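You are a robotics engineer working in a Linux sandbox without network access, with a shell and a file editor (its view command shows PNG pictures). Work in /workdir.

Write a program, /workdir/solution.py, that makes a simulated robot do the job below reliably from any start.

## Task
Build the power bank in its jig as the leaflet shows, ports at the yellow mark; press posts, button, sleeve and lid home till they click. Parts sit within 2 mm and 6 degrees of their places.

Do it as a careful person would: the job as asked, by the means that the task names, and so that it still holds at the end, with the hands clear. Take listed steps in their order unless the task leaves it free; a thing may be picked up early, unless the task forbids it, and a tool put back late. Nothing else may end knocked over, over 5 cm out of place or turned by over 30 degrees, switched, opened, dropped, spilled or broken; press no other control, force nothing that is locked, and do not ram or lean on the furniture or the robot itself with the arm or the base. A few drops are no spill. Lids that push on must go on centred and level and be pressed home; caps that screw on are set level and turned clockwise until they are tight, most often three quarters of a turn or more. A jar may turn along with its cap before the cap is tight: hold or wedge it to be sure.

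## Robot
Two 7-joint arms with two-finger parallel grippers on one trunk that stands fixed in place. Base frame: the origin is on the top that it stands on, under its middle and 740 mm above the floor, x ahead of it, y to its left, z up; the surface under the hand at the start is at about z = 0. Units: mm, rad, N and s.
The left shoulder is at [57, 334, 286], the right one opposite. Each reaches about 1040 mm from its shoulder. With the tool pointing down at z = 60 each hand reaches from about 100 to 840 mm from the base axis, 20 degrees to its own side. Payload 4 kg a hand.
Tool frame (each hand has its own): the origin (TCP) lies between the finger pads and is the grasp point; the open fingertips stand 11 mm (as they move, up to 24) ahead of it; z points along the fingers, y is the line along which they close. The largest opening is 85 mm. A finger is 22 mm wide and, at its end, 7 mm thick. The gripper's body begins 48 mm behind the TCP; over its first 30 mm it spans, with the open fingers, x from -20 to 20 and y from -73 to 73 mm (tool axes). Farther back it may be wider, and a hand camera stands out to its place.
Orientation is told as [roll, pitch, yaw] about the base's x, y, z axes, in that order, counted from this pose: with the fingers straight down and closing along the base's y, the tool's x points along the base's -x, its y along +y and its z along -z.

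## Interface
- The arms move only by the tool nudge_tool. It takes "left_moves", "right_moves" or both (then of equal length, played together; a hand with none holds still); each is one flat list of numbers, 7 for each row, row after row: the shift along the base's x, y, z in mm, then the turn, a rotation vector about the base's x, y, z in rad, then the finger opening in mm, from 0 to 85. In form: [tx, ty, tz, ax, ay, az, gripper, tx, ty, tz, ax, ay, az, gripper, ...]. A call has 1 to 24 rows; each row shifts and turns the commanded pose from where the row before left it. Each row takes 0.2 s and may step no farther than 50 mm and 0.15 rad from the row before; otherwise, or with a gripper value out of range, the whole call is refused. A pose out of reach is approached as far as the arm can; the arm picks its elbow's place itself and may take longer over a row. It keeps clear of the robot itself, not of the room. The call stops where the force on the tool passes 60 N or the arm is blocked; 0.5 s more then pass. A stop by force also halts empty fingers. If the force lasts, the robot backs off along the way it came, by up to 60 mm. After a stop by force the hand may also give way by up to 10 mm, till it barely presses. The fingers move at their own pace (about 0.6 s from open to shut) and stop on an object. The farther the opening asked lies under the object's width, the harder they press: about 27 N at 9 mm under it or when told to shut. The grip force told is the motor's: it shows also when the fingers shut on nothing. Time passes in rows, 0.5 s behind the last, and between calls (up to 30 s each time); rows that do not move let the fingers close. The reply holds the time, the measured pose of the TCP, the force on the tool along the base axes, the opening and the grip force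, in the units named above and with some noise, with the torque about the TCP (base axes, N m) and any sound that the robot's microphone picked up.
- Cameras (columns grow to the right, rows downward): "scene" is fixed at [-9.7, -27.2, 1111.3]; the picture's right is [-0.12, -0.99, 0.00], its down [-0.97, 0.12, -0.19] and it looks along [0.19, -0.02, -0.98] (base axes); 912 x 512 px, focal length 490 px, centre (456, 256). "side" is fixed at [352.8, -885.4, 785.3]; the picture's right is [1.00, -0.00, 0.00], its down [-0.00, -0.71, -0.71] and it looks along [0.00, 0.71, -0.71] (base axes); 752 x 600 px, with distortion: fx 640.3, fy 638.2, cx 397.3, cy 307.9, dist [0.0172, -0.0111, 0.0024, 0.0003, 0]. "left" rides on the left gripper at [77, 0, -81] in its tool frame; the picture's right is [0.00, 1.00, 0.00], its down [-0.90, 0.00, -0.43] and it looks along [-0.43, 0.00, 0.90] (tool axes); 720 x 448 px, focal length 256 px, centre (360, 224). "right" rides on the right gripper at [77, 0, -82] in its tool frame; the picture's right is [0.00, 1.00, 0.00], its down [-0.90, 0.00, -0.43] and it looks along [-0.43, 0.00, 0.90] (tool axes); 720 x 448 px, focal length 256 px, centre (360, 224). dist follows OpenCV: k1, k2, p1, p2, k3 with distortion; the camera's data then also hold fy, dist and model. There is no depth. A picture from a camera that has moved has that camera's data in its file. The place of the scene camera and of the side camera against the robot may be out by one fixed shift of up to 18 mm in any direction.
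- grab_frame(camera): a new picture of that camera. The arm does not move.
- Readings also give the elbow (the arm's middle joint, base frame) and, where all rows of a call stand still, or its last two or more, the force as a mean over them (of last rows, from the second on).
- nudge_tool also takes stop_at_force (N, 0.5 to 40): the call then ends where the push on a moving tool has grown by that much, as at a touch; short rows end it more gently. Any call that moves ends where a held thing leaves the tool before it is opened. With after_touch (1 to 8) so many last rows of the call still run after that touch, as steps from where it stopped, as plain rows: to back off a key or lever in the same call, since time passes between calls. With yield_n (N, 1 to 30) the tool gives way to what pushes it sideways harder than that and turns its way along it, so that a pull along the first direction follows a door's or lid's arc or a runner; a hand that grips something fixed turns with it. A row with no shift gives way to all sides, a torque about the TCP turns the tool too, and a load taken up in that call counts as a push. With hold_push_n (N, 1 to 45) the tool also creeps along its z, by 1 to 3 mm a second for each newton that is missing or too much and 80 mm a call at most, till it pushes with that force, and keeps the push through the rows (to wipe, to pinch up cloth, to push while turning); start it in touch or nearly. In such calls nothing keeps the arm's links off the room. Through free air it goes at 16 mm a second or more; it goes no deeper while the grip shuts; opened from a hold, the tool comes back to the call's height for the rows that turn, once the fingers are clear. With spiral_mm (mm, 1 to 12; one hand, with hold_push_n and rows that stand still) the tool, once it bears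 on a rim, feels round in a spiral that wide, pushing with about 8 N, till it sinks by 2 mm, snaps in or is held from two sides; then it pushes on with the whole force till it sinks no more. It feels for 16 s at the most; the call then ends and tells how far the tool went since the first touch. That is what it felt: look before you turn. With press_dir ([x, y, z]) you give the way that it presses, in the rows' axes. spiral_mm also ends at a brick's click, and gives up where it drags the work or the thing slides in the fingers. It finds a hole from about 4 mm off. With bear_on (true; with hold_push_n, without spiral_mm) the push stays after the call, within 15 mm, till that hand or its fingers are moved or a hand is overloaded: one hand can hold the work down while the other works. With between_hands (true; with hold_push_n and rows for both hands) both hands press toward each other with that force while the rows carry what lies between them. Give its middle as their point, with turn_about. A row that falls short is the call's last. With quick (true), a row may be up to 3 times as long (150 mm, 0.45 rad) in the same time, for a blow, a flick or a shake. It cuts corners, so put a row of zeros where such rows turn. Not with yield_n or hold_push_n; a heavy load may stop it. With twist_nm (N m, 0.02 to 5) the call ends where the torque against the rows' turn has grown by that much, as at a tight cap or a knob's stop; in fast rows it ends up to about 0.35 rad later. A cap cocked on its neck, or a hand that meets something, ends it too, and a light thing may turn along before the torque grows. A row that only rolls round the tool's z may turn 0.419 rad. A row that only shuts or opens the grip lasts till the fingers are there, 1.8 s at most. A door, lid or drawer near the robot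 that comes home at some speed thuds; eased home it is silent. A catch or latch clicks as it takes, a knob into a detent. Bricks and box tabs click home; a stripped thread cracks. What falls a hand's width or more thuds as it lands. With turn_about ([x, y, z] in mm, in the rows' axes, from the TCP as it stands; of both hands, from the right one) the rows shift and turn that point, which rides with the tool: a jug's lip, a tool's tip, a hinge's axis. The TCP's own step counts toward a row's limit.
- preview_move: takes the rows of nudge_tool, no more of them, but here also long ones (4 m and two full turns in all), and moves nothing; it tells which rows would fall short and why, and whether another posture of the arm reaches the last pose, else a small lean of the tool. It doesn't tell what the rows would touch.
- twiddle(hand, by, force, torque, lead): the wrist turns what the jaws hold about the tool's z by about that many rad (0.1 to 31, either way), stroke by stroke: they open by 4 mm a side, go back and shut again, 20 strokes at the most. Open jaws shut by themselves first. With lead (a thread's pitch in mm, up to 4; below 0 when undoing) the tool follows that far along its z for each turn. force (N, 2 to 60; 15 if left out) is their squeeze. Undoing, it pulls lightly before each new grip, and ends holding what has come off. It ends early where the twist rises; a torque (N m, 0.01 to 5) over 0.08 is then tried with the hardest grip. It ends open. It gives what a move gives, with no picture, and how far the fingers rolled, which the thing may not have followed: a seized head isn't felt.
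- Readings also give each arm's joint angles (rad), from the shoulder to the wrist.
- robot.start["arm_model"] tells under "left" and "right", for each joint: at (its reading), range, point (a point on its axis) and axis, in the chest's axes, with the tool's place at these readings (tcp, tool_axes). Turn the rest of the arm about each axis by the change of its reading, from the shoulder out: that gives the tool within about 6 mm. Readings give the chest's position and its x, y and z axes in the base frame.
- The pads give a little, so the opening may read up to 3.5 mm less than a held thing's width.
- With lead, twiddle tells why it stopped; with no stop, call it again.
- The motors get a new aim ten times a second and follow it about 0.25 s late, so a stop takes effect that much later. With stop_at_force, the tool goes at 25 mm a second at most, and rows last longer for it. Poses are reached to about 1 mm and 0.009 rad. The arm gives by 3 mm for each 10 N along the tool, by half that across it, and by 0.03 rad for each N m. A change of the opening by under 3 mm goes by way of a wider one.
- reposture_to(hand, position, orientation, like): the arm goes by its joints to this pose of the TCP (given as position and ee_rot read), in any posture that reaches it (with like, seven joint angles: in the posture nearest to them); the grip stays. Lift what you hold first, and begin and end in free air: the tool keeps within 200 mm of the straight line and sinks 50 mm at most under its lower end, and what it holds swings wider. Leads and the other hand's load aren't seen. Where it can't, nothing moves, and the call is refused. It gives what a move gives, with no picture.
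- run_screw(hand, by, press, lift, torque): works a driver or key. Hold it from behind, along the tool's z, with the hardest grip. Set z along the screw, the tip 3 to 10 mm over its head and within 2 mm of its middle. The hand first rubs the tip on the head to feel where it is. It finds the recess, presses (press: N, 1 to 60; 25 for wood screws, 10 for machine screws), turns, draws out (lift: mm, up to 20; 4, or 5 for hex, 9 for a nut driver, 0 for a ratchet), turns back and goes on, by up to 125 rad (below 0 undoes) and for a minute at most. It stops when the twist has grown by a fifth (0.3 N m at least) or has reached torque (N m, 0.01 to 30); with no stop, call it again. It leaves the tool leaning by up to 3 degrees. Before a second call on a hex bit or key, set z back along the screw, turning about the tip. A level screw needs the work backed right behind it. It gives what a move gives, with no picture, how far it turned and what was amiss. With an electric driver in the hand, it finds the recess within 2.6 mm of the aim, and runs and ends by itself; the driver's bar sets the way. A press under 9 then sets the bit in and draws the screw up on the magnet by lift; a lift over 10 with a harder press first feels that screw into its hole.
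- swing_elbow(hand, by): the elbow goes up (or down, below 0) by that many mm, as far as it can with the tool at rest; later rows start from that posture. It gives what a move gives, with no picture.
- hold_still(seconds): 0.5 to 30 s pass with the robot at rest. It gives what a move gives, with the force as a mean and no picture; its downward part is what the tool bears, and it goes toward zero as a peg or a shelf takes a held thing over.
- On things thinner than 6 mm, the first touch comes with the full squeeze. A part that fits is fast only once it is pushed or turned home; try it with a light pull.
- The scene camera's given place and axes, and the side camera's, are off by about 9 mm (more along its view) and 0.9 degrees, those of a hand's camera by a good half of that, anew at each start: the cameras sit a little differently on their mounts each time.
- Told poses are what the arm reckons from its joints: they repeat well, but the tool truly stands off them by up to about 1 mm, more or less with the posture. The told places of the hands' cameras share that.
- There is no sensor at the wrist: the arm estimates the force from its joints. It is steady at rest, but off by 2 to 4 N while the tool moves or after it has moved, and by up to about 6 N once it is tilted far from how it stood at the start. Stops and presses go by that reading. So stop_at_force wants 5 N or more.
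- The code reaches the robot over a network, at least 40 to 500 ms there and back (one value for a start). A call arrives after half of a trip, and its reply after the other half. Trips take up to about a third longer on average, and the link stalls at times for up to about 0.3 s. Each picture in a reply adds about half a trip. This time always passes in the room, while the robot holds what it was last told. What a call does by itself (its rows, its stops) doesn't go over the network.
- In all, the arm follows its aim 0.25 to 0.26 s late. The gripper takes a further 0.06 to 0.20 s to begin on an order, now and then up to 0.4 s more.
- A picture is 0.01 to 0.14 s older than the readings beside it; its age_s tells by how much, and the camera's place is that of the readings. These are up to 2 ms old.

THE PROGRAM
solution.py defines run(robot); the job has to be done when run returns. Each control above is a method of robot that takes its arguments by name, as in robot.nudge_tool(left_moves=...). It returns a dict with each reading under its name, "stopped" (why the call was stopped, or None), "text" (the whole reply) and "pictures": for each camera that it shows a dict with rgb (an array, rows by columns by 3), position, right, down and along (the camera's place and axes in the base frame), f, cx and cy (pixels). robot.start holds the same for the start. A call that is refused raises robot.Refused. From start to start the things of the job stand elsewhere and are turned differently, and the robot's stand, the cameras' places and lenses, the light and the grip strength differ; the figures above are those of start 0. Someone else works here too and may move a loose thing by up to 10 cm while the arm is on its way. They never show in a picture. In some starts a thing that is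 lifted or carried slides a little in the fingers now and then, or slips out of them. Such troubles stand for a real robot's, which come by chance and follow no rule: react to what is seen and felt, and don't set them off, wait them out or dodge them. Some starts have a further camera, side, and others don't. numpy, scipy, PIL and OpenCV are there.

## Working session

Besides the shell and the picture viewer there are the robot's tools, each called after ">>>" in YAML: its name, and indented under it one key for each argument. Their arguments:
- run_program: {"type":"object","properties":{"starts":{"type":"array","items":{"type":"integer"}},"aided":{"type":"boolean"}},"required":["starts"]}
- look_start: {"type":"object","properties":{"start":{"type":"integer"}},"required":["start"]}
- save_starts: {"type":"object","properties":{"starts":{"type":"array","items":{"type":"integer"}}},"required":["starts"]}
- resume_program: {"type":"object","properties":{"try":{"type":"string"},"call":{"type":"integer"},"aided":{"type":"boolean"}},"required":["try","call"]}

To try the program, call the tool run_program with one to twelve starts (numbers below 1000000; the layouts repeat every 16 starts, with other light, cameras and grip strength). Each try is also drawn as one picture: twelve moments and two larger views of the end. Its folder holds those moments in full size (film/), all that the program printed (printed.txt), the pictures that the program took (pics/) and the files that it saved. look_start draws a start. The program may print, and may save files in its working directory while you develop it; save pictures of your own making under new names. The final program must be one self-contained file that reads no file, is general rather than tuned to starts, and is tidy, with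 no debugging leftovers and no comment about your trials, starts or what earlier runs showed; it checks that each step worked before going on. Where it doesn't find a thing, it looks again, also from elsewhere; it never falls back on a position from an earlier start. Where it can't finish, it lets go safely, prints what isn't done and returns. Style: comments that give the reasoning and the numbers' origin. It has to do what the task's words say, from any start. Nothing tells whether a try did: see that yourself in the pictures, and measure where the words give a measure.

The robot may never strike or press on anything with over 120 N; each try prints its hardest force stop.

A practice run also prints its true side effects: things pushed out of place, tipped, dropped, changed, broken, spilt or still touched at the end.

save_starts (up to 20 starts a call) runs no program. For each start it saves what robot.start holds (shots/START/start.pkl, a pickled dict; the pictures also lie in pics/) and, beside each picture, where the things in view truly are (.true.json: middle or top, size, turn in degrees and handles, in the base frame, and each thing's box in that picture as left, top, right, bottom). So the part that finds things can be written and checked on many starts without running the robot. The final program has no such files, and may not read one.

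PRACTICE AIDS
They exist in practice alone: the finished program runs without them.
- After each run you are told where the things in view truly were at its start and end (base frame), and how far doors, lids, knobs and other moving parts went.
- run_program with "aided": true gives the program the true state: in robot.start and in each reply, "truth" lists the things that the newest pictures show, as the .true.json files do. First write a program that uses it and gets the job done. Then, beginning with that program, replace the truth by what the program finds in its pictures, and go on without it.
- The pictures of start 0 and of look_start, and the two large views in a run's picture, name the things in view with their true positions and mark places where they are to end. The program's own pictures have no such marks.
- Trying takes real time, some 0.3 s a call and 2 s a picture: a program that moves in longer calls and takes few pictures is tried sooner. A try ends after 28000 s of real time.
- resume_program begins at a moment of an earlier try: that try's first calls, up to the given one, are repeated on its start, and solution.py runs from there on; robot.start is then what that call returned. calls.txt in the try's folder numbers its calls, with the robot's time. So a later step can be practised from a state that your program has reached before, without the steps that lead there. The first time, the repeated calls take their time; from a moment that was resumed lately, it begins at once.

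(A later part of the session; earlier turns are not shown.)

```bash
cd /workdir && cat src/70_work.py src/80_build.py
```

```text
# ---------------------------------------------------------------------------
# Moving about, looking and fetching
# ---------------------------------------------------------------------------

# x, y, z, yaw and pitch of the left hand; the right one mirrors them. They cover
# the table, and turn and tip the camera enough to tell how it is mounted.
SURVEY = [(380, 430, 250, PI / 2, 0.3), (470, 260, 240, 0.6, 0.1), (300, 290, 250, 0.6, 0.4),
          (300, 190, 250, PI / 2, 0.1), (400, 120, 150, PI / 2, -0.2), (340, 20, 150, PI, -0.3),
          (230, 90, 260, PI, 0.1), (450, 170, 220, PI, 0.4), (350, -20, 200, -PI / 2, 0.4),
          (430, 260, 240, -PI / 2, 0.3), (480, 390, 240, PI, 0.2), (340, 330, 250, PI, 0),
          (290, 520, 230, -PI / 2 - 0.6, -0.1)]


class Worker:
    def __init__(self, robot):
        self.readings = dict(robot.start)
        self.arms = [Arm(robot, self.readings, name) for name in ("left", "right")]
        self.bench = Bench()
        self.plan = Planner(self.bench, self.arms)
        self.todo = list(STEPS)
        self.last_seen = None  # where to look, should the part in hand go astray

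    def rise(self, arm):
        above = raised(arm.aim, arm.load_boxes())
        if above[2, 3] > arm.aim[2, 3] + 3:
            arm.move(above)

    def travel(self, arm, goal):
        step = step_between(arm.aim, goal)
        if length(step[:3]) < 70 and length(step[3:]) < 0.3:
            arm.move(goal)
        else:
            for stop in self.plan.route(arm, goal):
                arm.reposture(stop)

    def park(self, arm):
        if length(arm.tool[:3, 3] - arm.parked[:3, 3]) > 10:
            self.rise(arm)
            self.travel(arm, arm.parked)

    def go_over(self, arm, goal):
        """Bring the hand, through the free air over the parts, to a pose or straight above it."""
        self.park(self.plan.other(arm))
        self.rise(arm)
        self.travel(arm, raised(goal, arm.load_boxes()))

    def tour(self, arm, poses):
        """A view from each of these poses that the hand can get to."""
        views = []
        arm.set_opening(85)
        for goal in poses:
            try:
                self.go_over(arm, goal)
                views.append(arm.look())
            except Mishap:
                continue
        return views

    def missing(self):
        return Counter(step.kind for step in self.todo) - Counter(thing.kind for thing in self.bench.loose)

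    def survey(self):
        """Look over the whole table for the parts that are still to be fitted; if need be, from new places again."""
        views = []
        for effort, offset in enumerate((shift(), shift(-35, 30, 15), shift(15, -40, -25))):
            for arm in self.arms:
                views += self.tour(arm, [offset @ hand_pose((x, y * arm.side, z), yaw * arm.side, pitch)
                                         for x, y, z, yaw, pitch in SURVEY])
                if not self.bench.jig:
                    own = [view for view in views if view.lens is arm.lens]
                    balance_colours(own)
                    calibrate_by_features(own)
            table = TableMap(views, *TABLE_AREA)
            if not self.bench.jig:
                self.bench.find_jig(table, views)
            if self.bench.jig:
                self.bench.loose = []
                if not self.bench.find_parts(table, views, self.missing(), effort):
                    return

    def look_around(self, place):
        """Views of a place from above and from four sides."""
        arm, poses = self.arms[int(place[1] < 0)], []
        for dx, dy in ((0, 0), (-70, 80), (70, 80), (70, -80), (-70, -80)):
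            options = [hand_pose((place[0] + dx, place[1] + dy, 200), yaw, 0.25) @ shift(-50) for yaw in range(6)]
            options = [tool for tool in options if arm.reaches(tool)
                       and gap(hand_boxes(85).at(tool), self.bench.obstacles()) > 15]
            poses += sorted(options, key=lambda tool: strain(arm.joints_for(tool)))[:1]
        return self.tour(arm, poses)

    def measure_grip(self, arm, free=True):
        """Look how the held part sits in the fingers. Returns the view.

        Only where it hangs `free` does enough of it show to search for a longer slide.
        """
        thing, view = arm.held, arm.look()
        if arm.has_lost():
            raise Mishap(f"the {thing.kind} has slipped out of the fingers")
        newest = view.in_hand(self.bench.built.solids.at(self.bench.stack).grown(-0.3))
        pads = shift(z=fingertip(arm.width) - 8)
        # The flat pads leave a part free only to slide along them and to swing about y.
        spread = (0.25, 0.7, 1.5, 0.008, 0.008, 1e-4) if thing.kind in ROUND else (2, 1, 1.5, 0.008, 0.04, 0.012)

        def fitted(guess, views):
            return fit(thing.shape, guess, views, spread, pivot=pads)

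        grip, share = fitted(arm.expected_grip, [newest])
        if free and share < max(0.6, thing.share - 0.12):
            # Its weight draws it down, and swings it only if it is held off its middle.
            down = -unit(arm.tool[2, :3] * (1, 0, 1))
            lever = np.cross(apply(arm.grip, thing.shape.middle) - pads[:3, 3], down)[1]
            angles = np.sign(lever) * np.arange(0, 0.9 if abs(lever) > 6 else 0.01, 0.09)
            guesses = [pose(down * slide) @ turn_about(pads[:3, 3], Y * angle) @ arm.grip
                       for slide, angle in itertools.product(range(0, 31, 3), angles)]
            jaws = box(11, 45, (-30, 8)).at(pads)
            other, other_share = max((fitted(guess, [newest]) for guess in guesses
                                      if thing.shape.solids.at(guess).clearance(jaws) < 0),
                                     key=lambda found: found[1], default=(grip, share))
            if other_share > max(share + 0.15, FAIR):
                grip, share = other, other_share
        if share < LIKELY:
            raise Mishap(f"the {thing.kind} does not sit in the fingers as it should")
        corners = thing.shape.solids.corners()
        if length(apply(grip, corners) - apply(arm.grip, corners)).max() > 2:
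            arm.expected_grip, arm.grip_views = grip, []
        # As long as it has not moved, the pictures before help with their other backgrounds.
        arm.grip_views = arm.grip_views[-2:] + [newest]
        arm.grip, thing.share = fitted(arm.expected_grip, arm.grip_views)
        thing.frame = arm.tool @ arm.grip
        return view

    def aim_at(self, arm, thing, hiders, views):
        """Take one more look at a part, and refit it to the looks so far."""
        views.append(arm.look())
        if Thing(thing.kind, thing.frame).refit(views[-1:], 2, hiders).share < max(0.5 * thing.share, 0.25):
            self.bench.empty_places.append(thing.middle)
            raise Mishap(f"the {thing.kind} is not where it was seen")
        thing.refit(views, 2, hiders)

    def close_on(self, arm, thing, grasp):
        """From where the fingers stand clear, go in and grip."""
        clear, closed = way_in(thing.frame, grasp)
        arm.move(clear)
        if arm.feel(closed) > 2.5:
            arm.slide(clear)
            raise Mishap(f"the fingers met something on their way to the {thing.kind}")
        if self.readings["stopped"]:
            arm.move(pose(unit(clear[:3, 3] - closed[:3, 3]) * 1.5) @ arm.tool)
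        # The first pinch pushes the part to the middle and may cock it; the second finds it lying square.
        arm.set_opening(0)
        arm.set_opening(max(arm.width, grasp.width) + 4)
        arm.set_opening(0)
        if not max(grasp.width - 3.5, 0.8) < arm.width < grasp.width + 2:
            arm.set_opening(max(arm.width, grasp.width) + 8)
            arm.slide(clear)
            raise Mishap(f"the fingers did not close properly on the {thing.kind}")
        # The jaws have centred the part and turned it square to them; the rest is as it was seen.
        error = step_between(np.eye(4), inverse(arm.tool) @ closed) * (1, 0, 1, 0, 1, 0)
        arm.take(thing, moved(np.eye(4), error) @ inverse(grasp.tool))

    def aside(self, arm, tool):
        """A pose beside this one, for a second line of sight."""
        fixed = self.bench.obstacles() + (self.holder().boxes() if self.holder() else Boxes())
        options = [raised(tool @ shift(y=y), hand_boxes(0)) for y in (45, -45, 0)]
        return max(options, key=lambda option: (arm.reaches(option), min(gap(hand_boxes(85).at(option), fixed), 15)))

    def pick_up(self, step):
        if not any(thing.kind == step.kind for thing in self.bench.loose):
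            self.survey()
        _, arm, thing, grasp, opening = self.plan.pick(step)
        above = raised(way_in(thing.frame, grasp)[0], hand_boxes(0))
        self.go_over(arm, self.aside(arm, above))
        arm.set_opening(opening)
        self.bench.loose.remove(thing)
        self.last_seen, hiders, views = thing.middle, self.bench.hiders(), []
        self.aim_at(arm, thing, hiders, views)
        thing.bed(self.bench.supports(), views, hiders)
        clear = way_in(thing.frame, grasp)[0]
        arm.move(raised(clear, arm.load_boxes()))
        arm.move(clear, pace=20)
        self.aim_at(arm, thing, hiders, views)
        turned = thing.choose_side(views, hiders)
        thing.bed(self.bench.supports(), views, hiders)
        if turned:
            self.bench.loose.append(thing)
        else:
            self.close_on(arm, thing, grasp)
            self.rise(arm)
            self.measure_grip(arm)
        self.last_seen = None

    def hand_over(self, giver, meeting):
        taker, thing, grasp = self.plan.other(giver), giver.held, meeting.grasp
        self.go_over(giver, meeting.giver_tool)
        self.measure_grip(giver)
        hiders, views = hand_boxes(round(giver.width)).at(giver.tool), []
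        away = way_in(thing.frame, grasp)[0] @ shift(z=-70)
        taker.set_opening(grasp.width + 14)
        self.travel(taker, away)
        try:
            # The taker goes by its own pictures, as the two arms disagree by up to 2 mm.
            for stop in (self.aside(taker, away), away @ shift(z=65)):
                taker.move(stop)
                self.aim_at(taker, thing, hiders, views)
            before = thing.frame
            turned, thing.top_seen = thing.choose_side(views, hiders), True
            if turned:
                giver.take(thing, giver.grip @ inverse(before) @ thing.frame)
                return
            self.close_on(taker, thing, grasp)
        finally:
            if not taker.held:
                taker.move(away)
        self.let_go(giver)
        giver.move(giver.aim @ shift(z=-90))
        self.measure_grip(taker)

    @staticmethod
    def let_go(arm):
        arm.held = None
        arm.set_opening(arm.width + 8)

    def set_down(self, arm):
        thing, place = arm.held, self.plan.setting_down(arm)
        goal = place @ inverse(arm.grip)
        self.go_over(arm, goal)
        arm.feel(shift(z=8) @ goal)
        arm.feel(shift(z=-5) @ goal, force=5, pace=1.5)
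        self.let_go(arm)
        arm.move(arm.aim @ shift(z=-45), pace=10)
        thing.frame = place
        self.bench.loose.append(thing)

    def holder(self):
        return next((arm for arm in self.arms if arm.held), None)

    def fetch(self, step):
        """Get the part into a hand that can place it. Returns that arm and the part's place in the stack."""
        for _ in range(9):
            if not (arm := self.holder()):
                self.pick_up(step)
            elif placing := self.plan.placing(arm, step, arm.grip, arm.width):
                return arm, placing[1]
            elif meeting := self.plan.meeting(arm, step, arm.grip, arm.width):
                self.hand_over(arm, meeting)
            else:
                self.set_down(arm)
        raise Mishap(f"found no grip to place the {step.kind} with")


# ---------------------------------------------------------------------------
# Building
# ---------------------------------------------------------------------------

# The parts that click: where the fingertips press, from the part's middle, and
# their opening. Opened by 21 mm, the two 7 mm tips stand on the sleeve's long walls.
CLICKING = {"post": ((0,), 0), "button": ((0,), 0), "sleeve": ((0, -45, 45), 21), "lid": ((12, -70, 70), 0)}
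# Offsets in the hand's axes for feeling for a hole. Its camera judges x worst.
PROBES = ((0, 0), (1.3, 0), (-1.3, 0), (0, 1.1), (0, -1.1), (2.8, 0), (-2.8, 0))
TOLERANCE = 2.0  # mm, from the task


def guided_points(kind):
    """Where a part's underside meets its guides."""
    return [(0, 0, 0)] if kind in ROUND else [(x, 0, 0) for x in POST_PLACES]


class Builder(Worker):
    def measure_stack(self, views):
        """The stack has a mm of play in the jig, and each arm's reckoning is off by as much."""
        bench = self.bench
        shape, hiders = (bench.built, bench.jig.shape.hiders) if len(bench.built.marks) else (JIG, Boxes())
        stack, share = fit(shape, bench.jig.frame, views, (1.5, 1.5, 0.7, 0.003, 0.003, 0.01), hiders.at(bench.jig.frame))
        if share < LIKELY:
            raise Mishap("what is in the jig does not look as it was built")
        bench.stack = stack

    def height(self, arm):
        """How high the held part's underside is over the jig's floor, at its higher end."""
        return apply(inverse(self.bench.stack) @ arm.tool @ arm.grip, guided_points(arm.held.kind))[:, 2].max()

    def lower(self, arm, height, force=7.0, pace=2.0):
        """Lower the held part to this height, or until it touches."""
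        arm.feel(shift(z=height - self.height(arm)) @ arm.aim, force, pace)

    def is_below(self, arm, height):
        """Whether the held part has got this far down; it may have given way in the fingers instead."""
        self.measure_grip(arm)
        return self.height(arm) < height

    def thread(self, arm, step, place):
        """Bring the part into its guides. It is measured in the same pictures as the stack, so errors cancel."""
        def hand_at(height):
            return shift(z=height - step.seat) @ self.bench.stack @ place @ inverse(arm.grip)

        self.go_over(arm, hand_at(step.entry))
        views = [self.measure_grip(arm)]
        for side in (-35, 35):
            arm.move(raised(pose(self.bench.stack[:3, 1] * side) @ hand_at(step.entry), arm.load_boxes()))
            views.append(self.measure_grip(arm))
        self.measure_stack(views)
        arm.move(raised(hand_at(step.entry), arm.load_boxes()))
        self.lower(arm, step.entry + 8, pace=5)
        self.measure_stack(views + [self.measure_grip(arm)])
        arm.clicked = False
        for probe in PROBES:
            offset = pose(arm.tool[:3, :2] @ probe * (1, 1, 0))
            arm.move(shift(z=step.entry + 8 - self.height(arm)) @ arm.aim, pace=5)
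            arm.settle(offset @ hand_at(step.entry + 5), apply(arm.grip, guided_points(step.kind)), 0.3)
            self.lower(arm, step.entry - 5.5)
            if arm.clicked or self.is_below(arm, step.entry - 2.5):
                return
        raise Mishap(f"the {step.kind} does not go in")

    def seat(self, arm, step):
        """Push the threaded part down in the grip and let go. Returns whether it is home."""
        clicks, home = step.kind in CLICKING, arm.clicked
        # Whatever happens, it is not drawn out again: the stack might come with it.
        with contextlib.suppress(Mishap):
            for force in (7, 16 if clicks else 7):
                if not home:
                    self.lower(arm, step.seat - 10, force, pace=2.5)
                    home = arm.clicked if clicks else self.is_below(arm, step.seat + TOLERANCE)
        self.let_go(arm)
        arm.move(shift(z=25) @ arm.aim, pace=10)
        return home

    def pressing_pose(self, place, opening):
        """The arm, best the one already there, and its pose with the fingertips at this place in the stack."""
        options = [(arm, self.bench.stack @ hand_pose(place + Z * fingertip(opening), yaw))
                   for arm in self.arms for yaw in (0, PI)]
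        options = [(arm, tool) for arm, tool in options if arm.reaches(tool, raised(tool, hand_boxes(0)))]
        if not options:
            raise Mishap("no hand can press there")
        return min(options, key=lambda option: length(step_between(option[0].aim, option[1]) * (1, 1, 1, 60, 60, 60)))

    def press(self, step):
        """Press a part that is in its guides home with the fingertips, harder each time."""
        spots, opening = CLICKING.get(step.kind, ((0,) if step.kind in ROUND else (-6, -45, 45), 0))
        solids = SHAPES[step.kind].solids
        for force, spot in itertools.product((22, 34) if step.kind in CLICKING else (8, 16), spots):
            place = np.array([step.x + spot, 0, step.seat + solids.heights(X * spot)[0]])
            arm, goal = self.pressing_pose(place, opening)
            self.go_over(arm, goal)
            arm.set_opening(opening)
            arm.clicked = False
            arm.feel(shift(z=10) @ goal)
            arm.feel(shift(z=-15) @ goal, force, pace=2)
            proud = arm.tool[2, 3] - goal[2, 3]
            self.rise(arm)
            # Pressed in the middle, a part is down only if both its ends are.
            if arm.clicked or (step.kind not in CLICKING and spot == spots[0] and proud < TOLERANCE):
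                return
        raise Mishap(f"the {step.kind} does not go home")

    def recover(self, step, regrip):
        """Get clear after a mishap and find out where the part is. Returns whether that is in its guides."""
        for arm in self.arms:
            if arm.has_lost():
                self.last_seen, arm.held = arm.tool[:3, 3], None
            self.rise(arm)
        if arm := self.holder():
            self.last_seen = None
            if regrip:
                self.set_down(arm)
            else:
                self.measure_grip(arm)
        elif self.last_seen is not None:
            place, self.last_seen = self.last_seen, None
            views = self.look_around(place)
            if thing := self.bench.on_stack(views, step):
                if (inverse(self.bench.stack) @ thing.frame)[2, 3] < step.entry - 2.5:
                    return True
                self.bench.loose.append(thing)
            else:
                self.bench.find_parts(TableMap(views, place[:2] - 230, place[:2] + 230), views, [step.kind], 1)
        return False

    def fit_part(self, step):
        arm, place = self.fetch(step)
        self.thread(arm, step, place)
        self.last_seen = apply(self.bench.stack, X * step.x)
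        if not self.seat(arm, step):
            self.press(step)
        self.rise(arm)

    def do_step(self, step):
        for attempt in range(9):
            try:
                if attempt and self.recover(step, regrip=attempt % 2 == 0):
                    self.last_seen = apply(self.bench.stack, X * step.x)
                    self.press(step)
                else:
                    self.fit_part(step)
                self.last_seen = None
                self.bench.built += SHAPES[step.kind].at(shift(step.x, 0, step.seat))
                return True
            except Mishap as mishap:
                print(f"{step.kind}: {mishap}")
        return False

    def withdraw(self):
        for arm in sorted(self.arms, key=lambda arm: not arm.held):
            try:
                if arm.held:
                    self.set_down(arm)
                self.park(arm)
            except Mishap as mishap:
                print(mishap)

    def build(self):
        self.survey()
        while self.bench.jig and self.todo and self.do_step(self.todo[0]):
            self.todo.pop(0)
        self.withdraw()
        if self.todo:
            print("Not fitted:", ", ".join(step.kind for step in self.todo))
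        else:
            print("The power bank is built.")


def run(robot):
    Builder(robot).build()
```

```bash
cd /workdir && cat devhead.py devtail.py mk.sh lg.sh ed.py dev.py; ls
```

```text
import pickle,time
np.set_printoptions(precision=2,suppress=True,linewidth=170)
LOG=open('log.txt','w',buffering=1); PICS=open('pics.seq','wb')
import builtins
def P(*a): builtins.print(*a,file=LOG)
class Spy:
    def __init__(s,r): s.r=r; s.last=dict(r.start); s.n=0; s.truth=r.start.get('truth'); s.tag=''; s.calls=0
    def __getattr__(s,k):
        f=getattr(s.r,k)
        if k in('start','Refused'): return f
        def g(**a):
            s.calls+=1; r=f(**a)
            if k=='grab_frame':
                c=a['camera']; p=dict(r['pictures'][c]); s.truth=r.get('truth'); p['rgb']=cv2.imencode('.png',p['rgb'],[cv2.IMWRITE_PNG_COMPRESSION,1])[1]
                p.update(tag=s.tag,cam=c,truth=s.truth,read={k:v for k,v in s.last.items() if k not in('pictures','truth','arm_model')}); pickle.dump(p,PICS); PICS.flush(); s.n+=1
            elif 'clock' in r:
                s.last.update(r)
                if r.get('stopped') and 'as much as was asked' not in r['stopped']: P('   !stop',k,r['stopped'])
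                if r.get('heard'): P('   !heard',r['heard'])
            return r
        return g

import builtins,traceback
def print(*a): P('>>',*a)
_NAMES={'case foot':'foot','minus rail':'minus rail','deep cell spacer':'deep spacer','shallow cell spacer':'shallow spacer','plus rail':'plus rail','charging board':'board','round cell':'cell','brass post':'post','push button':'button','case sleeve':'sleeve','case lid':'lid'}
def d6(a,b):
    s=step_between(a,b); return '[%.1f %.1f %.1f|%d %d %d]'%(*s[:3],*(s[3:]*1000))
def wrap(cls,name,before=None,after=None):
    f=getattr(cls,name)
    def g(s,*a,**k):
        c=before(s,*a,**k) if before else None; r=f(s,*a,**k)
        if after: after(s,c,r,*a,**k)
        return r
    setattr(cls,name,g)
STATE=open('state.seq','wb')
def dump(s,what):
    b=s.bench; pickle.dump(dict(what=what,n=SPY.n,calls=SPY.calls,todo=len(s.todo),jig=b.jig.frame,racks=[r.frame for r in b.racks],stack=b.stack,loose=[(t.kind,t.frame,t.share) for t in b.loose],arms={a.name:dict(error=a.lens.error,gain=a.lens.gain,grip=a.grip,held=a.held and a.held.kind,opening=a.opening) for a in s.arms}),STATE); STATE.flush()
def tr(kind,p):
    c=sorted([t for t in SPY.truth or [] if _NAMES.get(t['name'])==kind],key=lambda t:length(p-t['centre'])); return c[0] if c else None
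def tnear(kind,p):
    c=tr(kind,p); return 'truth %d %d z%d-%d y%d t%d'%(*c['centre'][:2],*np.array(c['foot_top_z'])-22,c['yaw'],c['tilt']) if c else ''
_fit,_ev=fit,evidence; LAST={}; EV=[]
def fit(*a,**k):
    r=_fit(*a,**k); LAST['q']=r[1]; LAST['n']=LAST.get('n',0)+1; return r
def evidence(*a,**k):
    EV.append(_ev(*a,**k)); return EV[-1]
def _step(s,st): SPY.tag=st.kind; P('== %s %d  t=%d call=%d pic=%d'%(st.kind,st.x,s.readings['clock'],SPY.calls,SPY.n)); dump(s,'step')
wrap(Builder,'do_step',_step)
wrap(Worker,'survey',None,lambda s,c,r:P('survey',len(s.bench.loose),'of',len(s.todo),s.bench.jig.frame[:3,3],'pics',SPY.n,[(t.kind,t.middle.astype(int).tolist(),round(float(t.share),2)) for t in s.bench.loose if t.share<.46]))
wrap(Planner,'pick',None,lambda s,c,r,*a:P(' pick',r.arm.name,r.thing.middle.astype(int),'c%.1f g%.1f o%d q%.2f'%(r.cost,r.grasp.cost,r.opening-r.grasp.width,r.thing.share)))
wrap(Worker,'aim_at',lambda s,a,t,*x:t.frame,lambda s,c,r,a,t,*x:P('  aim #%d'%(SPY.n-1),d6(c,t.frame),'q%.2f'%t.share,tnear(t.kind,t.middle)))
wrap(Thing,'choose_side',lambda s,*a:EV.clear(),lambda s,c,r,v,*a:len(EV)>1 and (r or SPY.tag) and P('  side',s.kind,np.array(EV).astype(int),'up %.1f'%s.up[2],'TURNED' if r else ''))
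def _grip(s,c,r,a):
    t=tr(a.held.kind,a.held.middle); st=step_between(c[0],a.grip); big=length(st[:3])>2.5 or length(st[3:])>.035
    P('  GRIP' if big else '  grip','#%d'%(SPY.n-1),d6(c[0],a.grip),'q%.2f w%.1f'%(a.held.share,a.width),'searched' if LAST['n']-c[1]>5 else '',(a.tool[:3,:3].T@(a.held.middle-t['centre'])).round(1) if t else ''); dump(s,'grip')
wrap(Worker,'measure_grip',lambda s,a:(a.grip,LAST['n']),_grip)
wrap(Worker,'hand_over',lambda s,a,m:P(' handover',m.giver_tool[:3,3].astype(int),m.giver_tool[:3,2],'call',SPY.calls))
wrap(Worker,'set_down',lambda s,a:P(' SET DOWN call',SPY.calls))
wrap(Arm,'sweep',lambda s,g:P('  sweep',s.name,g[:3,3].astype(int)))
wrap(Builder,'measure_stack',None,lambda s,c,r,*a:(P('  stack',d6(s.bench.jig.frame,s.bench.stack),'q%.2f'%LAST['q']),dump(s,'stack')))
wrap(Builder,'lower',None,lambda s,c,r,a,h,*x,**k:(s.readings['stopped'] or s.height(a)>h+2.5) and P('  %s at %.1f (aim %.1f)'%('touch' if h<s.todo[0].seat else 'MISS',s.height(a),h),tnear(a.held.kind,a.held.middle)))
wrap(Builder,'press',lambda s,st:P('  PRESS call',SPY.calls))
wrap(Bench,'on_stack',None,lambda s,c,r,*a:P('  on stack',r and (r.middle,r.share)))
wrap(Builder,'recover',lambda s,*a,**k:P('  recover call',SPY.calls,'pic',SPY.n,[(x.tool[:3,3].astype(int).tolist(),x.width) for x in s.arms if x.held]))
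class Stop(BaseException): pass
def _rec(s,*a,**k):
    s.nrec=getattr(s,'nrec',0)+1
    if s.nrec>10: raise Stop()
wrap(Builder,'recover',_rec)
def main(B): B.build()
def run(robot):
    global SPY
    SPY=Spy(robot); t0=time.time()
    try: main(Builder(SPY))
    except (Exception,Stop): P(traceback.format_exc())
    P('end t=%d real=%d cpu=%d'%(SPY.last['clock'],time.time()-t0,time.process_time()))
cd /workdir; cat src/*.py devhead.py devtail.py $1 > solution.py; python -m py_compile solution.py
# brief log: only steps with something unusual
for d in /workdir/runs/$1_start${2:-*}; do echo "#### $(basename $d)"; awk '/^==/{h=$0;p="";next} /^ pick/{p=$0;next} /aim #|  grip #|  stack|touch at|heard snap|  side/ && !/TURNED/{next} {if(h){print h;h=""} if(p){print p;p=""} print}' $d/log.txt | cut -c1-210; done
def sub(f,*pairs):
    import glob
    f=glob.glob('/workdir/src/'+f+'_*')[0] if f.isdigit() else f
    s=open(f).read()
    for a,b in zip(pairs[::2],pairs[1::2]):
        assert a in s,(f,a); s=s.replace(a,b)
    open(f,'w').write(s)
import glob,pickle,time,os,sys
from mont import mont
for f in sorted(glob.glob('/workdir/src/*.py')): exec(compile(open(f).read(),f,'exec'))
np.set_printoptions(precision=2,suppress=True,linewidth=170)
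DS={int(d.split('start')[1])%16:d for d in glob.glob('/workdir/runs/00[67]_start*')}
def mkviews(P,lens):
    V=[]
    for p in P:
        h=p['cam']
        if h not in lens: continue
        r=p['read']; v=View(p,pose(r[h+'_position'],Rotation.from_euler('xyz',r[h+'_ee_rot']).as_matrix()@np.diag([-1.,1,-1])),r[h+'_grip_width'],lens[h]); v.h=h; v.truth=p.get('truth'); V.append(v)
    return V
def load(k):
    lens={'left':Lens(),'right':Lens()}; V=mkviews(pickle.load(open(DS[k]+'/pics.pkl','rb')),lens); f=f'/tmp/lens{k}.pkl'
    if not os.path.exists(f):
        for h in lens: calibrate_by_features([v for v in V if v.h==h])
        pickle.dump({h:lens[h].error for h in lens},open(f,'wb'))
    for h,e in pickle.load(open(f,'rb')).items(): lens[h].error=e
    for h in lens: balance_colours([v for v in V if v.h==h])
    T={(t['name'],round(t['centre'][0]/8) if t['name'] in('round cell','brass post') else 0,round(t['centre'][1]/8) if t['name'] in('round cell','brass post') else 0):t for v in V for t in v.truth}
    m=[t for t in T.values() if t['name']=='minus rail'][0]['centre']
    return V,list(T.values()),shift(m[0]+33,m[1]-222)@turn(-Z*PI/2)
NAMES={'case foot':'foot','minus rail':'minus rail','deep cell spacer':'deep spacer','shallow cell spacer':'shallow spacer','plus rail':'plus rail','charging board':'board','round cell':'cell','brass post':'post','push button':'button','case sleeve':'sleeve','case lid':'lid'}
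def tpose(t): return pose(t['centre'])@turn(Z*np.radians(t['yaw']))@shift(z=-t['size'][2]/2)
def overlay(v,shapes,around=None,size=(640,400),zoom=None,hiders=None,gamma=.7,spacing=3,rotate=True):
    P=v.project(np.concatenate([s.solids.corners().reshape(-1,3) for s in shapes]) if around is None else np.reshape(around,(-1,3)))
    c=P.mean(0); A=np.eye(2)
    if rotate and len(P)>2:
        d=np.linalg.svd(P-c,full_matrices=False)[2][0]; A=np.array([d,[-d[1],d[0]]])
    Q=(P-c)@A.T; c=c+(Q.max(0)+Q.min(0))/2@A
    z=zoom or min(np.array(size)/(np.ptp(Q,axis=0)+14)); M=np.c_[A*z,np.array(size)/2-A@c*z]
    im=cv2.warpAffine(v.rgb,M,size,flags=cv2.INTER_CUBIC); im=((im/255.)**gamma*255).astype(np.uint8)
    for s in shapes:
        if not len(s.marks): continue
        for q in Edges(v,s,hiders or Boxes(),spacing).pixel@M[:,:2].T+M[:,2]: cv2.circle(im,(int(q[0]*16),int(q[1]*16)),12,(255,0,255),-1,cv2.LINE_AA,4)
    return im
def nearest(V,p,n=5):
    V=[v for v in V if v.shows(np.array([p]))[0]]; return sorted(V,key=lambda v:length(v.eye-p))[:n]
def close0():
    lens={'left':Lens(),'right':Lens()}; V=mkviews(pickle.load(open('/workdir/runs/005_start0/pics.pkl','rb'))+pickle.load(open('/workdir/runs/003_start0/pics.pkl','rb')),lens); f='/tmp/lensc0.pkl'
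    if not os.path.exists(f):
        for h in lens: calibrate_by_features([v for v in V if v.h==h])
        pickle.dump({h:lens[h].error for h in lens},open(f,'wb'))
    for h,e in pickle.load(open(f,'rb')).items(): lens[h].error=e
    return V
def seq(d):
    f=open(glob.glob('/workdir/runs/'+d+'/pics.seq')[0],'rb'); P=[]
    while 1:
        try: p=pickle.load(f)
        except Exception: return P
        p['rgb']=cv2.imdecode(p['rgb'],1); P.append(p)
def toolof(r,h): return pose(r[h+'_position'],Rotation.from_euler('xyz',r[h+'_ee_rot']).as_matrix()@np.diag([-1.,1,-1]))
def wire(v,B,im=None,s=2,col=(255,0,255)):
    if im is None: im=((cv2.resize(v.rgb,None,fx=s,fy=s,interpolation=cv2.INTER_CUBIC)/255.)**.6*255).astype(np.uint8)
    for c in (v.project(B.corners())+.5)*s-.5:
        for i,j in itertools.combinations(range(8),2):
            if i^j in(1,2,4): cv2.line(im,tuple(map(int,c[i]*16)),tuple(map(int,c[j]*16)),col,1,cv2.LINE_AA,4)
    return im
def mkarms():
    s=pickle.load(open('/workdir/shots/0/start.pkl','rb')); return [Arm(None,s,h) for h in('left','right')]
def ortho(v,F,xs,ys,s=3,gamma=.55,grid=20):
    u,w=np.meshgrid(np.arange(xs[0]*s,xs[1]*s)/s,np.arange(ys[0]*s,ys[1]*s)/s)
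    im=sample(v.rgb,v.project(apply(F,np.dstack([u,w,0*u]))),cv2.INTER_CUBIC); im=((im/255.)**gamma*255).astype(np.uint8)
    if grid:
      for x in range(xs[0]//grid*grid,xs[1],grid):
        cv2.putText(im,str(x),(int((x-xs[0])*s)-8,10),0,.35,(255,255,0))
        for y in range(ys[0]//grid*grid,ys[1],grid): cv2.circle(im,(int((x-xs[0])*s),int((y-ys[0])*s)),1,(255,0,255),-1); cv2.putText(im,str(y),(0,int((y-ys[0])*s)+3),0,.35,(255,255,0))
    return im
def fitdims(make,p,sets,iters=5,name='',prior=3.):
    """sets: list of [frame,views,hiders]"""
    from scipy.spatial import cKDTree
    keys=list(p); x=np.array([p[k] for k in keys],float)+.00137; x0=x.copy()
    for it in range(iters):
        S=make(**dict(zip(keys,x))); D=[make(**dict(zip(keys,x+1e-4*e))) for e in np.eye(len(x))]
        N=np.eye(len(x))/prior**2; g=-(x-x0)/prior**2; qs=[]
        for st in sets:
            f,vs,hid=st
            if it==0: f,q=fit(S,f,vs,(1.5,1.5,1.5,.03,.03,.02),hid)
            E=[e for v in vs if len(e:=Edges(v,S.at(f),hid,1.5))>5]; rows=[]
            if not E: continue
            for n,e in enumerate(E):
                r=e.rates(f); dm=[]
                for d in D:
                    pts=d.at(f).outline(e.view.eye)[0]; dd=(pts[cKDTree(pts).query(e.point)[1]]-e.point)/1e-4; dd[length(dd)>5]=0; dm.append((r[:,:3]*(dd@f[:3,:3])).sum(1))
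                nv=np.zeros((len(e),3*len(E))); nv[:,3*n:3*n+3]=r[:,:3]; rows.append(np.c_[np.array(dm).T,r,nv])
            A=np.concatenate(rows); sc,wh=map(np.concatenate,zip(*(e.scan(3) for e in E))); w,o=nearest_edges(sc,wh,np.zeros(len(A)),1.5 if it<2 else .8); qs.append(w.mean())
            k=len(x); H=A.T@(A*w[:,None]); b=A.T@(w*o); H[k:,k:]+=np.diag([.1]*3+[100]*3+[1/.15**2]*(3*len(E))); Hi=np.linalg.inv(H[k:,k:])
            N+=H[:k,:k]-H[:k,k:]@Hi@H[k:,:k]; g+=b[:k]-H[:k,k:]@Hi@b[k:]; st[0]=f; st.append((Hi,H[k:,:k],b[k:]))
        dx=np.linalg.solve(N,g); x+=dx
        for st in sets:
            if len(st)>3: Hi,C,b=st.pop(); st[0]=moved(st[0],(Hi@(b-C@dx))[:6])@st[0]
    print(name,' '.join('%s=%.2f(%.2f)'%t for t in zip(keys,x,np.sqrt(np.diag(np.linalg.inv(N))))),np.round(qs,2)); return make(**dict(zip(keys,x)))
def support_pic(v,S,size=(400,200),hiders=None,gamma=.7,dots=True):
    P=v.project(S.solids.corners().reshape(-1,3)); c=P.mean(0)
    d=np.linalg.svd(P-c,full_matrices=False)[2][0]; A=np.array([d,[-d[1],d[0]]])
    Q=(P-c)@A.T; c=c+(Q.max(0)+Q.min(0))/2@A
    z=min(np.array(size)/(np.ptp(Q,axis=0)+14)); M=np.c_[A*z,np.array(size)/2-A@c*z]
    im=cv2.warpAffine(v.rgb,M,size,flags=cv2.INTER_CUBIC); im=(np.clip(im*v.lens.gain/255.,0,1)**gamma*255).astype(np.uint8)
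    e=Edges(v,S,hiders or Boxes(),2.5)
    if dots and len(e):
        w=nearest_edges(*e.scan(3),np.zeros(len(e)),1.)[0]
        for q,x in zip(e.pixel@M[:,:2].T+M[:,2],w): cv2.circle(im,(int(q[0]*16),int(q[1]*16)),16,(0,255,255) if x>.6 else (255,255,0) if x>.3 else (255,0,255),-1,cv2.LINE_AA,4)
    return im
def things(k): return [Thing(*x) for x in pickle.load(open(f'/tmp/things{k}.pkl','rb'))]
def mosaic(V,z=8,low=(20,-640),high=(730,560),s=1.):
    u,w=np.meshgrid(np.arange(high[1],low[1],-1/s),np.arange(high[0],low[0],-1/s)); P=np.dstack([w,u,0*u+z]); A=0; W=0
    for v in V:
        d=P-v.eye; wt=(v.shows(P)*(np.abs(d[...,2])/length(d))**16*(300/v.eye[2])**2)[...,None]; A=A+sample(v.rgb,v.project(P))*v.lens.gain*wt; W=W+wt
    return (np.clip(A/(W+1e-9)/255,0,1)**.7*255).astype(np.uint8)
def bench(k):
    B=Bench(); B.jig=Thing('jig',pickle.load(open(f'/tmp/jig{k}.pkl','rb'))); B.racks=[Thing('rack',B.jig.frame@p) for p in RACK_PLACES]; B.loose=things(k); B.stack=B.jig.frame
    return B
def states(d):
    f=open('/workdir/runs/'+d+'/state.seq','rb'); S=[]
    while 1:
        try: S.append(pickle.load(f))
        except Exception: return S
def runviews(d):
    S=states(d); lens={h:Lens() for h in('left','right')}
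    for h in lens: lens[h].error=S[0]['arms'][h]['error']; lens[h].gain=S[0]['arms'][h]['gain']
    P=seq(d); V=mkviews(P,lens)
    for v,p in zip(V,P): v.read=p['read']; v.tag=p['tag']
    return V,S
def bright(v,crop=None,s=1,label=None):
    im=(np.clip(v.rgb*v.lens.gain/255.,0,1)**.7*255).astype(np.uint8)
    if crop: im=im[crop[2]:crop[3],crop[0]:crop[1]]
    im=cv2.resize(im,None,fx=s,fy=s,interpolation=cv2.INTER_CUBIC)
    if label is not None: cv2.putText(im,str(label),(3,14),0,.5,(255,255,0))
    return im
__pycache__
ba.py
base0.py
both.sh
cal0.pkl
dev.py
devhead.py
devtail.py
dump.py
ed.py
ex_asm.py
ex_core.py
ex_fine.py
ex_show.py
kin.py
lay.py
lg.sh
mk.sh
mkholds.py
mont.py
orth.py
pics
plot.py
runs
shots
show.py
solution.py
src
start0
t1.py
t10.py
t11.py
t12.py
t13.py
t2.py
t3.py
t4.py
t5.py
t6.py
t7.py
t8.py
t9.py
tri.py
```

```bash
cd /workdir && cat t12.py; echo ------; cat t13.py; echo ------; cat t9.py; echo ------; cat t10.py; echo -----; cat both.sh show.py lay.py mont.py; ls /tmp/*.pkl | head -80; ls runs | tr '\n' ' '; du -sh runs
```

```text
from dev import *
import collections
R=collections.defaultdict(list)
def margin(t,views):
    o=t.turned_over(); a,b=t.shape.at(t.frame),t.shape.at(o.frame)
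    return int(evidence(a.unlike(b),views)),int(evidence(b.unlike(a),views))
for f in sorted(glob.glob('/tmp/holds_017*')):
  H=pickle.load(open(f,'rb'))
  for h in H:
    l=h['looks'][0]; L=[l for l in h['looks'] if l['truth'] and abs(l['truth']['tilt']-90)>12]
    ok=not L or (L[0]['truth']['tilt']<90)==((L[0]['view'].tool@h['grip'])[2,2]>0)
    av=h['aim']; tr=sorted([t for t in av[-1].truth if NAMES[t['name']]==h['kind']],key=lambda t:length(av[-1].tool[:3,3]-t['centre']))
    if not tr: continue
    t=Thing(h['kind'],av[-1].tool@h['grip']); t.frame=pose(tr[0]['centre']-t.middle)@t.frame; t.refit(av,2).refit(av,1)
    m=margin(t,av); m2=margin(Thing(h['kind'],l['old']),[l['view'].in_hand(Boxes())])
    if not ok: m=m[::-1]; m2=m2[::-1]
    R[h['kind'],'up' if t.up[2]>.9 else 'air' if t.middle[2]>100 else 'lying'].append('%d:%d'%m+('(%d:%d)'%m2 if abs(t.up[2])<.9 else '')+('' if ok else '!'))
for k,r in sorted(R.items()): print(k,*r[:16])
------
from dev import *
def relief(self):
    heights, costs, layers = np.arange(0, 101, 4), [], []
    for eye, rgb, rest in self.layers:
        tone = np.log(rgb + np.float32(20))
        detail = tone - cv2.GaussianBlur(tone, (0, 0), 4)
        weight = rest[..., 2:] ** 0.5
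        layers.append((eye, np.dstack([detail, length(detail) ** 2]) * weight, weight))
    for height in heights:
        total, weights, squares = 0, 1e-3, 1e-6
        for eye, layer, weight in layers:
            scale = (eye[2] - height) / 200 / GRID
            to_map = np.column_stack([np.eye(2) * scale, (eye[:2] - self.low) / GRID - 200 * scale])
            total = total + cv2.warpAffine(layer, to_map, self.size); w=cv2.warpAffine(weight, to_map, self.size); weights=weights+w; squares=squares+w*w
        mean = total / weights[..., None]; own=squares/weights**2
        shared=(length(mean[..., :3]) ** 2-own*mean[...,3])/(1.02-own)
        costs.append(cv2.GaussianBlur(shared,(0,0),2.5)/(cv2.GaussianBlur(mean[...,3],(0,0),2.5)+0.002))
    costs=np.array(costs); return heights[costs.argmax(0)],costs.max(0),costs[:4].max(0)
ims=[]
for d in sys.argv[1:]:
    V,S=runviews('017_start'+d); V=V[:26]; s=S[0]; B=Bench(); B.jig=Thing('jig',s['jig']); B.racks=[Thing('rack',r) for r in s['racks']]; B.loose=[Thing(k,f) for k,f,q in s['loose']]
    M=TableMap(V,*TABLE_AREA); t0=time.time(); H,c,g=relief(M); m=ndimage.binary_opening((H>15)&(c>.5)&(c-g>.3),iterations=2)
    P=np.c_[np.argwhere(m)[:,::-1]*GRID+M.low,H[m]]; P=P[B.obstacles().gaps(P).min(0)>14]; print(d,len(P),time.time()-t0)
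    im=mosaic(V,z=30,low=(20,-640),high=(730,600),s=.62)
    for p in P: cv2.circle(im,(int((600-p[1])*.62),int((730-p[0])*.62)),0,(255,int(255-p[2]*2.5),255 if p[2]<40 else 0),-1)
    ims.append(im)
mont(ims,2,'/tmp/a.png')
------
from dev import *
for k in map(int,sys.argv[1:]):
    V,T,J=load(k); t0=time.time(); M=TableMap(V,*TABLE_AREA); B=Bench(); B.find_jig(M,V); t1=time.time(); miss=B.find_parts(M,V,[s.kind for s in STEPS],LIKELY)
    out=[]
    for t in B.loose:
        tr=sorted([x for x in T if NAMES[x['name']]==t.kind],key=lambda x:length(t.middle-x['centre'])); s='%s %d'%(t.kind[:4],t.share*100)
        m=np.sort(t.merits)
        if len(m)>1 and m[-1]-m[-2]<40: s+='(m%d/%d)'%(m[-1]-m[-2],m[-1])
        if tr:
            x=tr[0]; d=length(t.middle-x['centre']); dt=np.degrees(tilt_of(t.frame))-x['tilt']; per=360 if t.kind in('board','lid') else 180; dy=(np.degrees(yaw_of(t.frame))-x['yaw']+per/2)%per-per/2
            if d>2.8 or abs(dt)>3 or (t.kind not in ROUND and abs(dy)>2): s+=' !!d%.1f t%d y%d m%s'%(d,dt,dy,m.astype(int))
        elif t.kind=='lid': s+='@(%d,%d,%d t%d)'%(*t.middle,np.degrees(tilt_of(t.frame)))
        if t.share<.55 or '(' in s or '!' in s: out.append(s)
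    print(k,'%.0f+%.0fs'%(t1-t0,time.time()-t1),(inverse(J)@B.jig.frame)[:2,3].round(1),round(yaw_of(B.jig.frame),3),dict(miss),', '.join(out),flush=True)
    pickle.dump([(t.kind,t.frame) for t in B.loose],open(f'/tmp/things{k}.pkl','wb'))
    pickle.dump(B.jig.frame,open(f'/tmp/jig{k}.pkl','wb'))
------
from dev import *
for k in map(int,sys.argv[1:]):
    B=bench(k); A=mkarms(); PL=Planner(B,A); t0=time.time(); out=[]
    for t in B.loose:
        if t.frame[2,2]<-.7: t.frame=t.turned_over().frame
    for st in STEPS:
        t1=time.time()
        try:
            p=PL.pick(st); B.loose.remove(p.thing)
            d=PL.placing(p.arm,st,inverse(p.grasp.tool),p.grasp.width); s=''
            if not d:
                m=PL.meeting(p.arm,st,inverse(p.grasp.tool),p.grasp.width); s=' HO %.1f g%.1f'%(m.cost,m.grasp.cost) if m else ' NOWAY'
            if p.cost>4.2 or s or p.grasp.cost>0: out.append('%s %s c%.1f g%.1f o%d %.0fs%s'%(st.kind[:5],p.arm.name[0],p.cost,p.grasp.cost,p.opening-p.grasp.width,time.time()-t1,s))
        except Mishap as e: out.append('!!'+str(e))
        B.built+=SHAPES[st.kind].at(shift(st.x,0,st.seat))
    print(k,'%.0fs'%(time.time()-t0),' | '.join(out),flush=True)
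-----
export OMP_NUM_THREADS=1 OPENBLAS_NUM_THREADS=1; (python $1 0 1 2 3 4 5 6 7 >/tmp/o1 2>&1 & python $1 8 9 10 11 12 13 14 15 > /tmp/o2 2>&1; wait); cat /tmp/o1 /tmp/o2
from dev import *
V,S=runviews(sys.argv[1]); I=list(map(int,sys.argv[2:]))
mont([bright(V[i],(180,540,60,448),1.05,i) for i in I],4,'/tmp/a.png')
for i in I:
    v=V[i]; c=sorted([t for t in v.truth or [] if NAMES[t['name']]==v.tag],key=lambda t:length(v.tool[:3,3]-t['centre']))
    print(i,v.h,v.tag,'t%d'%v.read['clock'],v.tool[:3,3].round(1),'w',v.opening,*([apply(inverse(v.tool),c[0]['centre']).round(1),c[0]['centre'],c[0]['yaw'],c[0]['tilt']] if c else []))
from dev import *
ab={'case foot':'foot','minus rail':'m','deep cell spacer':'deep','shallow cell spacer':'shal','plus rail':'p','charging board':'board','round cell':'c','brass post':'post','push button':'btn','case sleeve':'slv','case lid':'lid'}
for k in map(int,sys.argv[1:]):
    V,T,J=load(k)
    print(k,J[:2,3].astype(int),' '.join('%s(%d,%d,%d|%d%s)'%(ab[t['name']],*t['centre'],t['yaw'],' t%d'%t['tilt'] if t['tilt'] else '') for t in T if ab[t['name']] not in('m','p','post')))
import sys,cv2,numpy as np
def mont(ims,cols,out,scale=1):
    h=max(i.shape[0] for i in ims); w=max(i.shape[1] for i in ims); rows=-(-len(ims)//cols)
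    M=np.zeros((rows*h,cols*w,3),np.uint8)
    for k,i in enumerate(ims): M[k//cols*h:k//cols*h+i.shape[0],k%cols*w:k%cols*w+i.shape[1]]=i
    if scale!=1: M=cv2.resize(M,None,fx=scale,fy=scale,interpolation=cv2.INTER_AREA if scale<1 else cv2.INTER_CUBIC)
    cv2.imwrite(out,M[...,::-1])
/tmp/col.pkl
/tmp/holds_017_start11.pkl
/tmp/holds_017_start33.pkl
/tmp/holds_017_start34.pkl
/tmp/holds_017_start35.pkl
/tmp/holds_017_start37.pkl
/tmp/holds_017_start38.pkl
/tmp/holds_017_start39.pkl
/tmp/holds_017_start40.pkl
/tmp/jig0.pkl
/tmp/jig1.pkl
/tmp/jig10.pkl
/tmp/jig11.pkl
/tmp/jig12.pkl
/tmp/jig13.pkl
/tmp/jig14.pkl
/tmp/jig15.pkl
/tmp/jig2.pkl
/tmp/jig3.pkl
/tmp/jig4.pkl
/tmp/jig5.pkl
/tmp/jig6.pkl
/tmp/jig7.pkl
/tmp/jig8.pkl
/tmp/jig9.pkl
/tmp/lens0.pkl
/tmp/lens1.pkl
/tmp/lens10.pkl
/tmp/lens11.pkl
/tmp/lens12.pkl
/tmp/lens13.pkl
/tmp/lens14.pkl
/tmp/lens15.pkl
/tmp/lens2.pkl
/tmp/lens3.pkl
/tmp/lens4.pkl
/tmp/lens5.pkl
/tmp/lens6.pkl
/tmp/lens7.pkl
/tmp/lens8.pkl
/tmp/lens9.pkl
/tmp/lensc0.pkl
/tmp/things0.pkl
/tmp/things1.pkl
/tmp/things10.pkl
/tmp/things11.pkl
/tmp/things12.pkl
/tmp/things13.pkl
/tmp/things14.pkl
/tmp/things15.pkl
/tmp/things2.pkl
/tmp/things3.pkl
/tmp/things4.pkl
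/tmp/things5.pkl
/tmp/things6.pkl
/tmp/things7.pkl
/tmp/things8.pkl
/tmp/things9.pkl
002_start0 003_start0 005_start0 006_start2 006_start3 006_start6 006_start7 007_start13 007_start16 007_start17 007_start24 007_start25 007_start26 007_start27 007_start28 007_start30 007_start31 007_start4 007_start5 008_start10 008_start14 009_start14 010_start14 011_start14 011_start3 012_start14 012_start3 013_start3 013_start9 014_start11 014_start13 014_start4 015_start11 015_start13 016_start11 016_start13 016_start4 017_start11 017_start33 017_start34 017_start35 017_start37 017_start38 017_start39 017_start40 3.2G	runs
```

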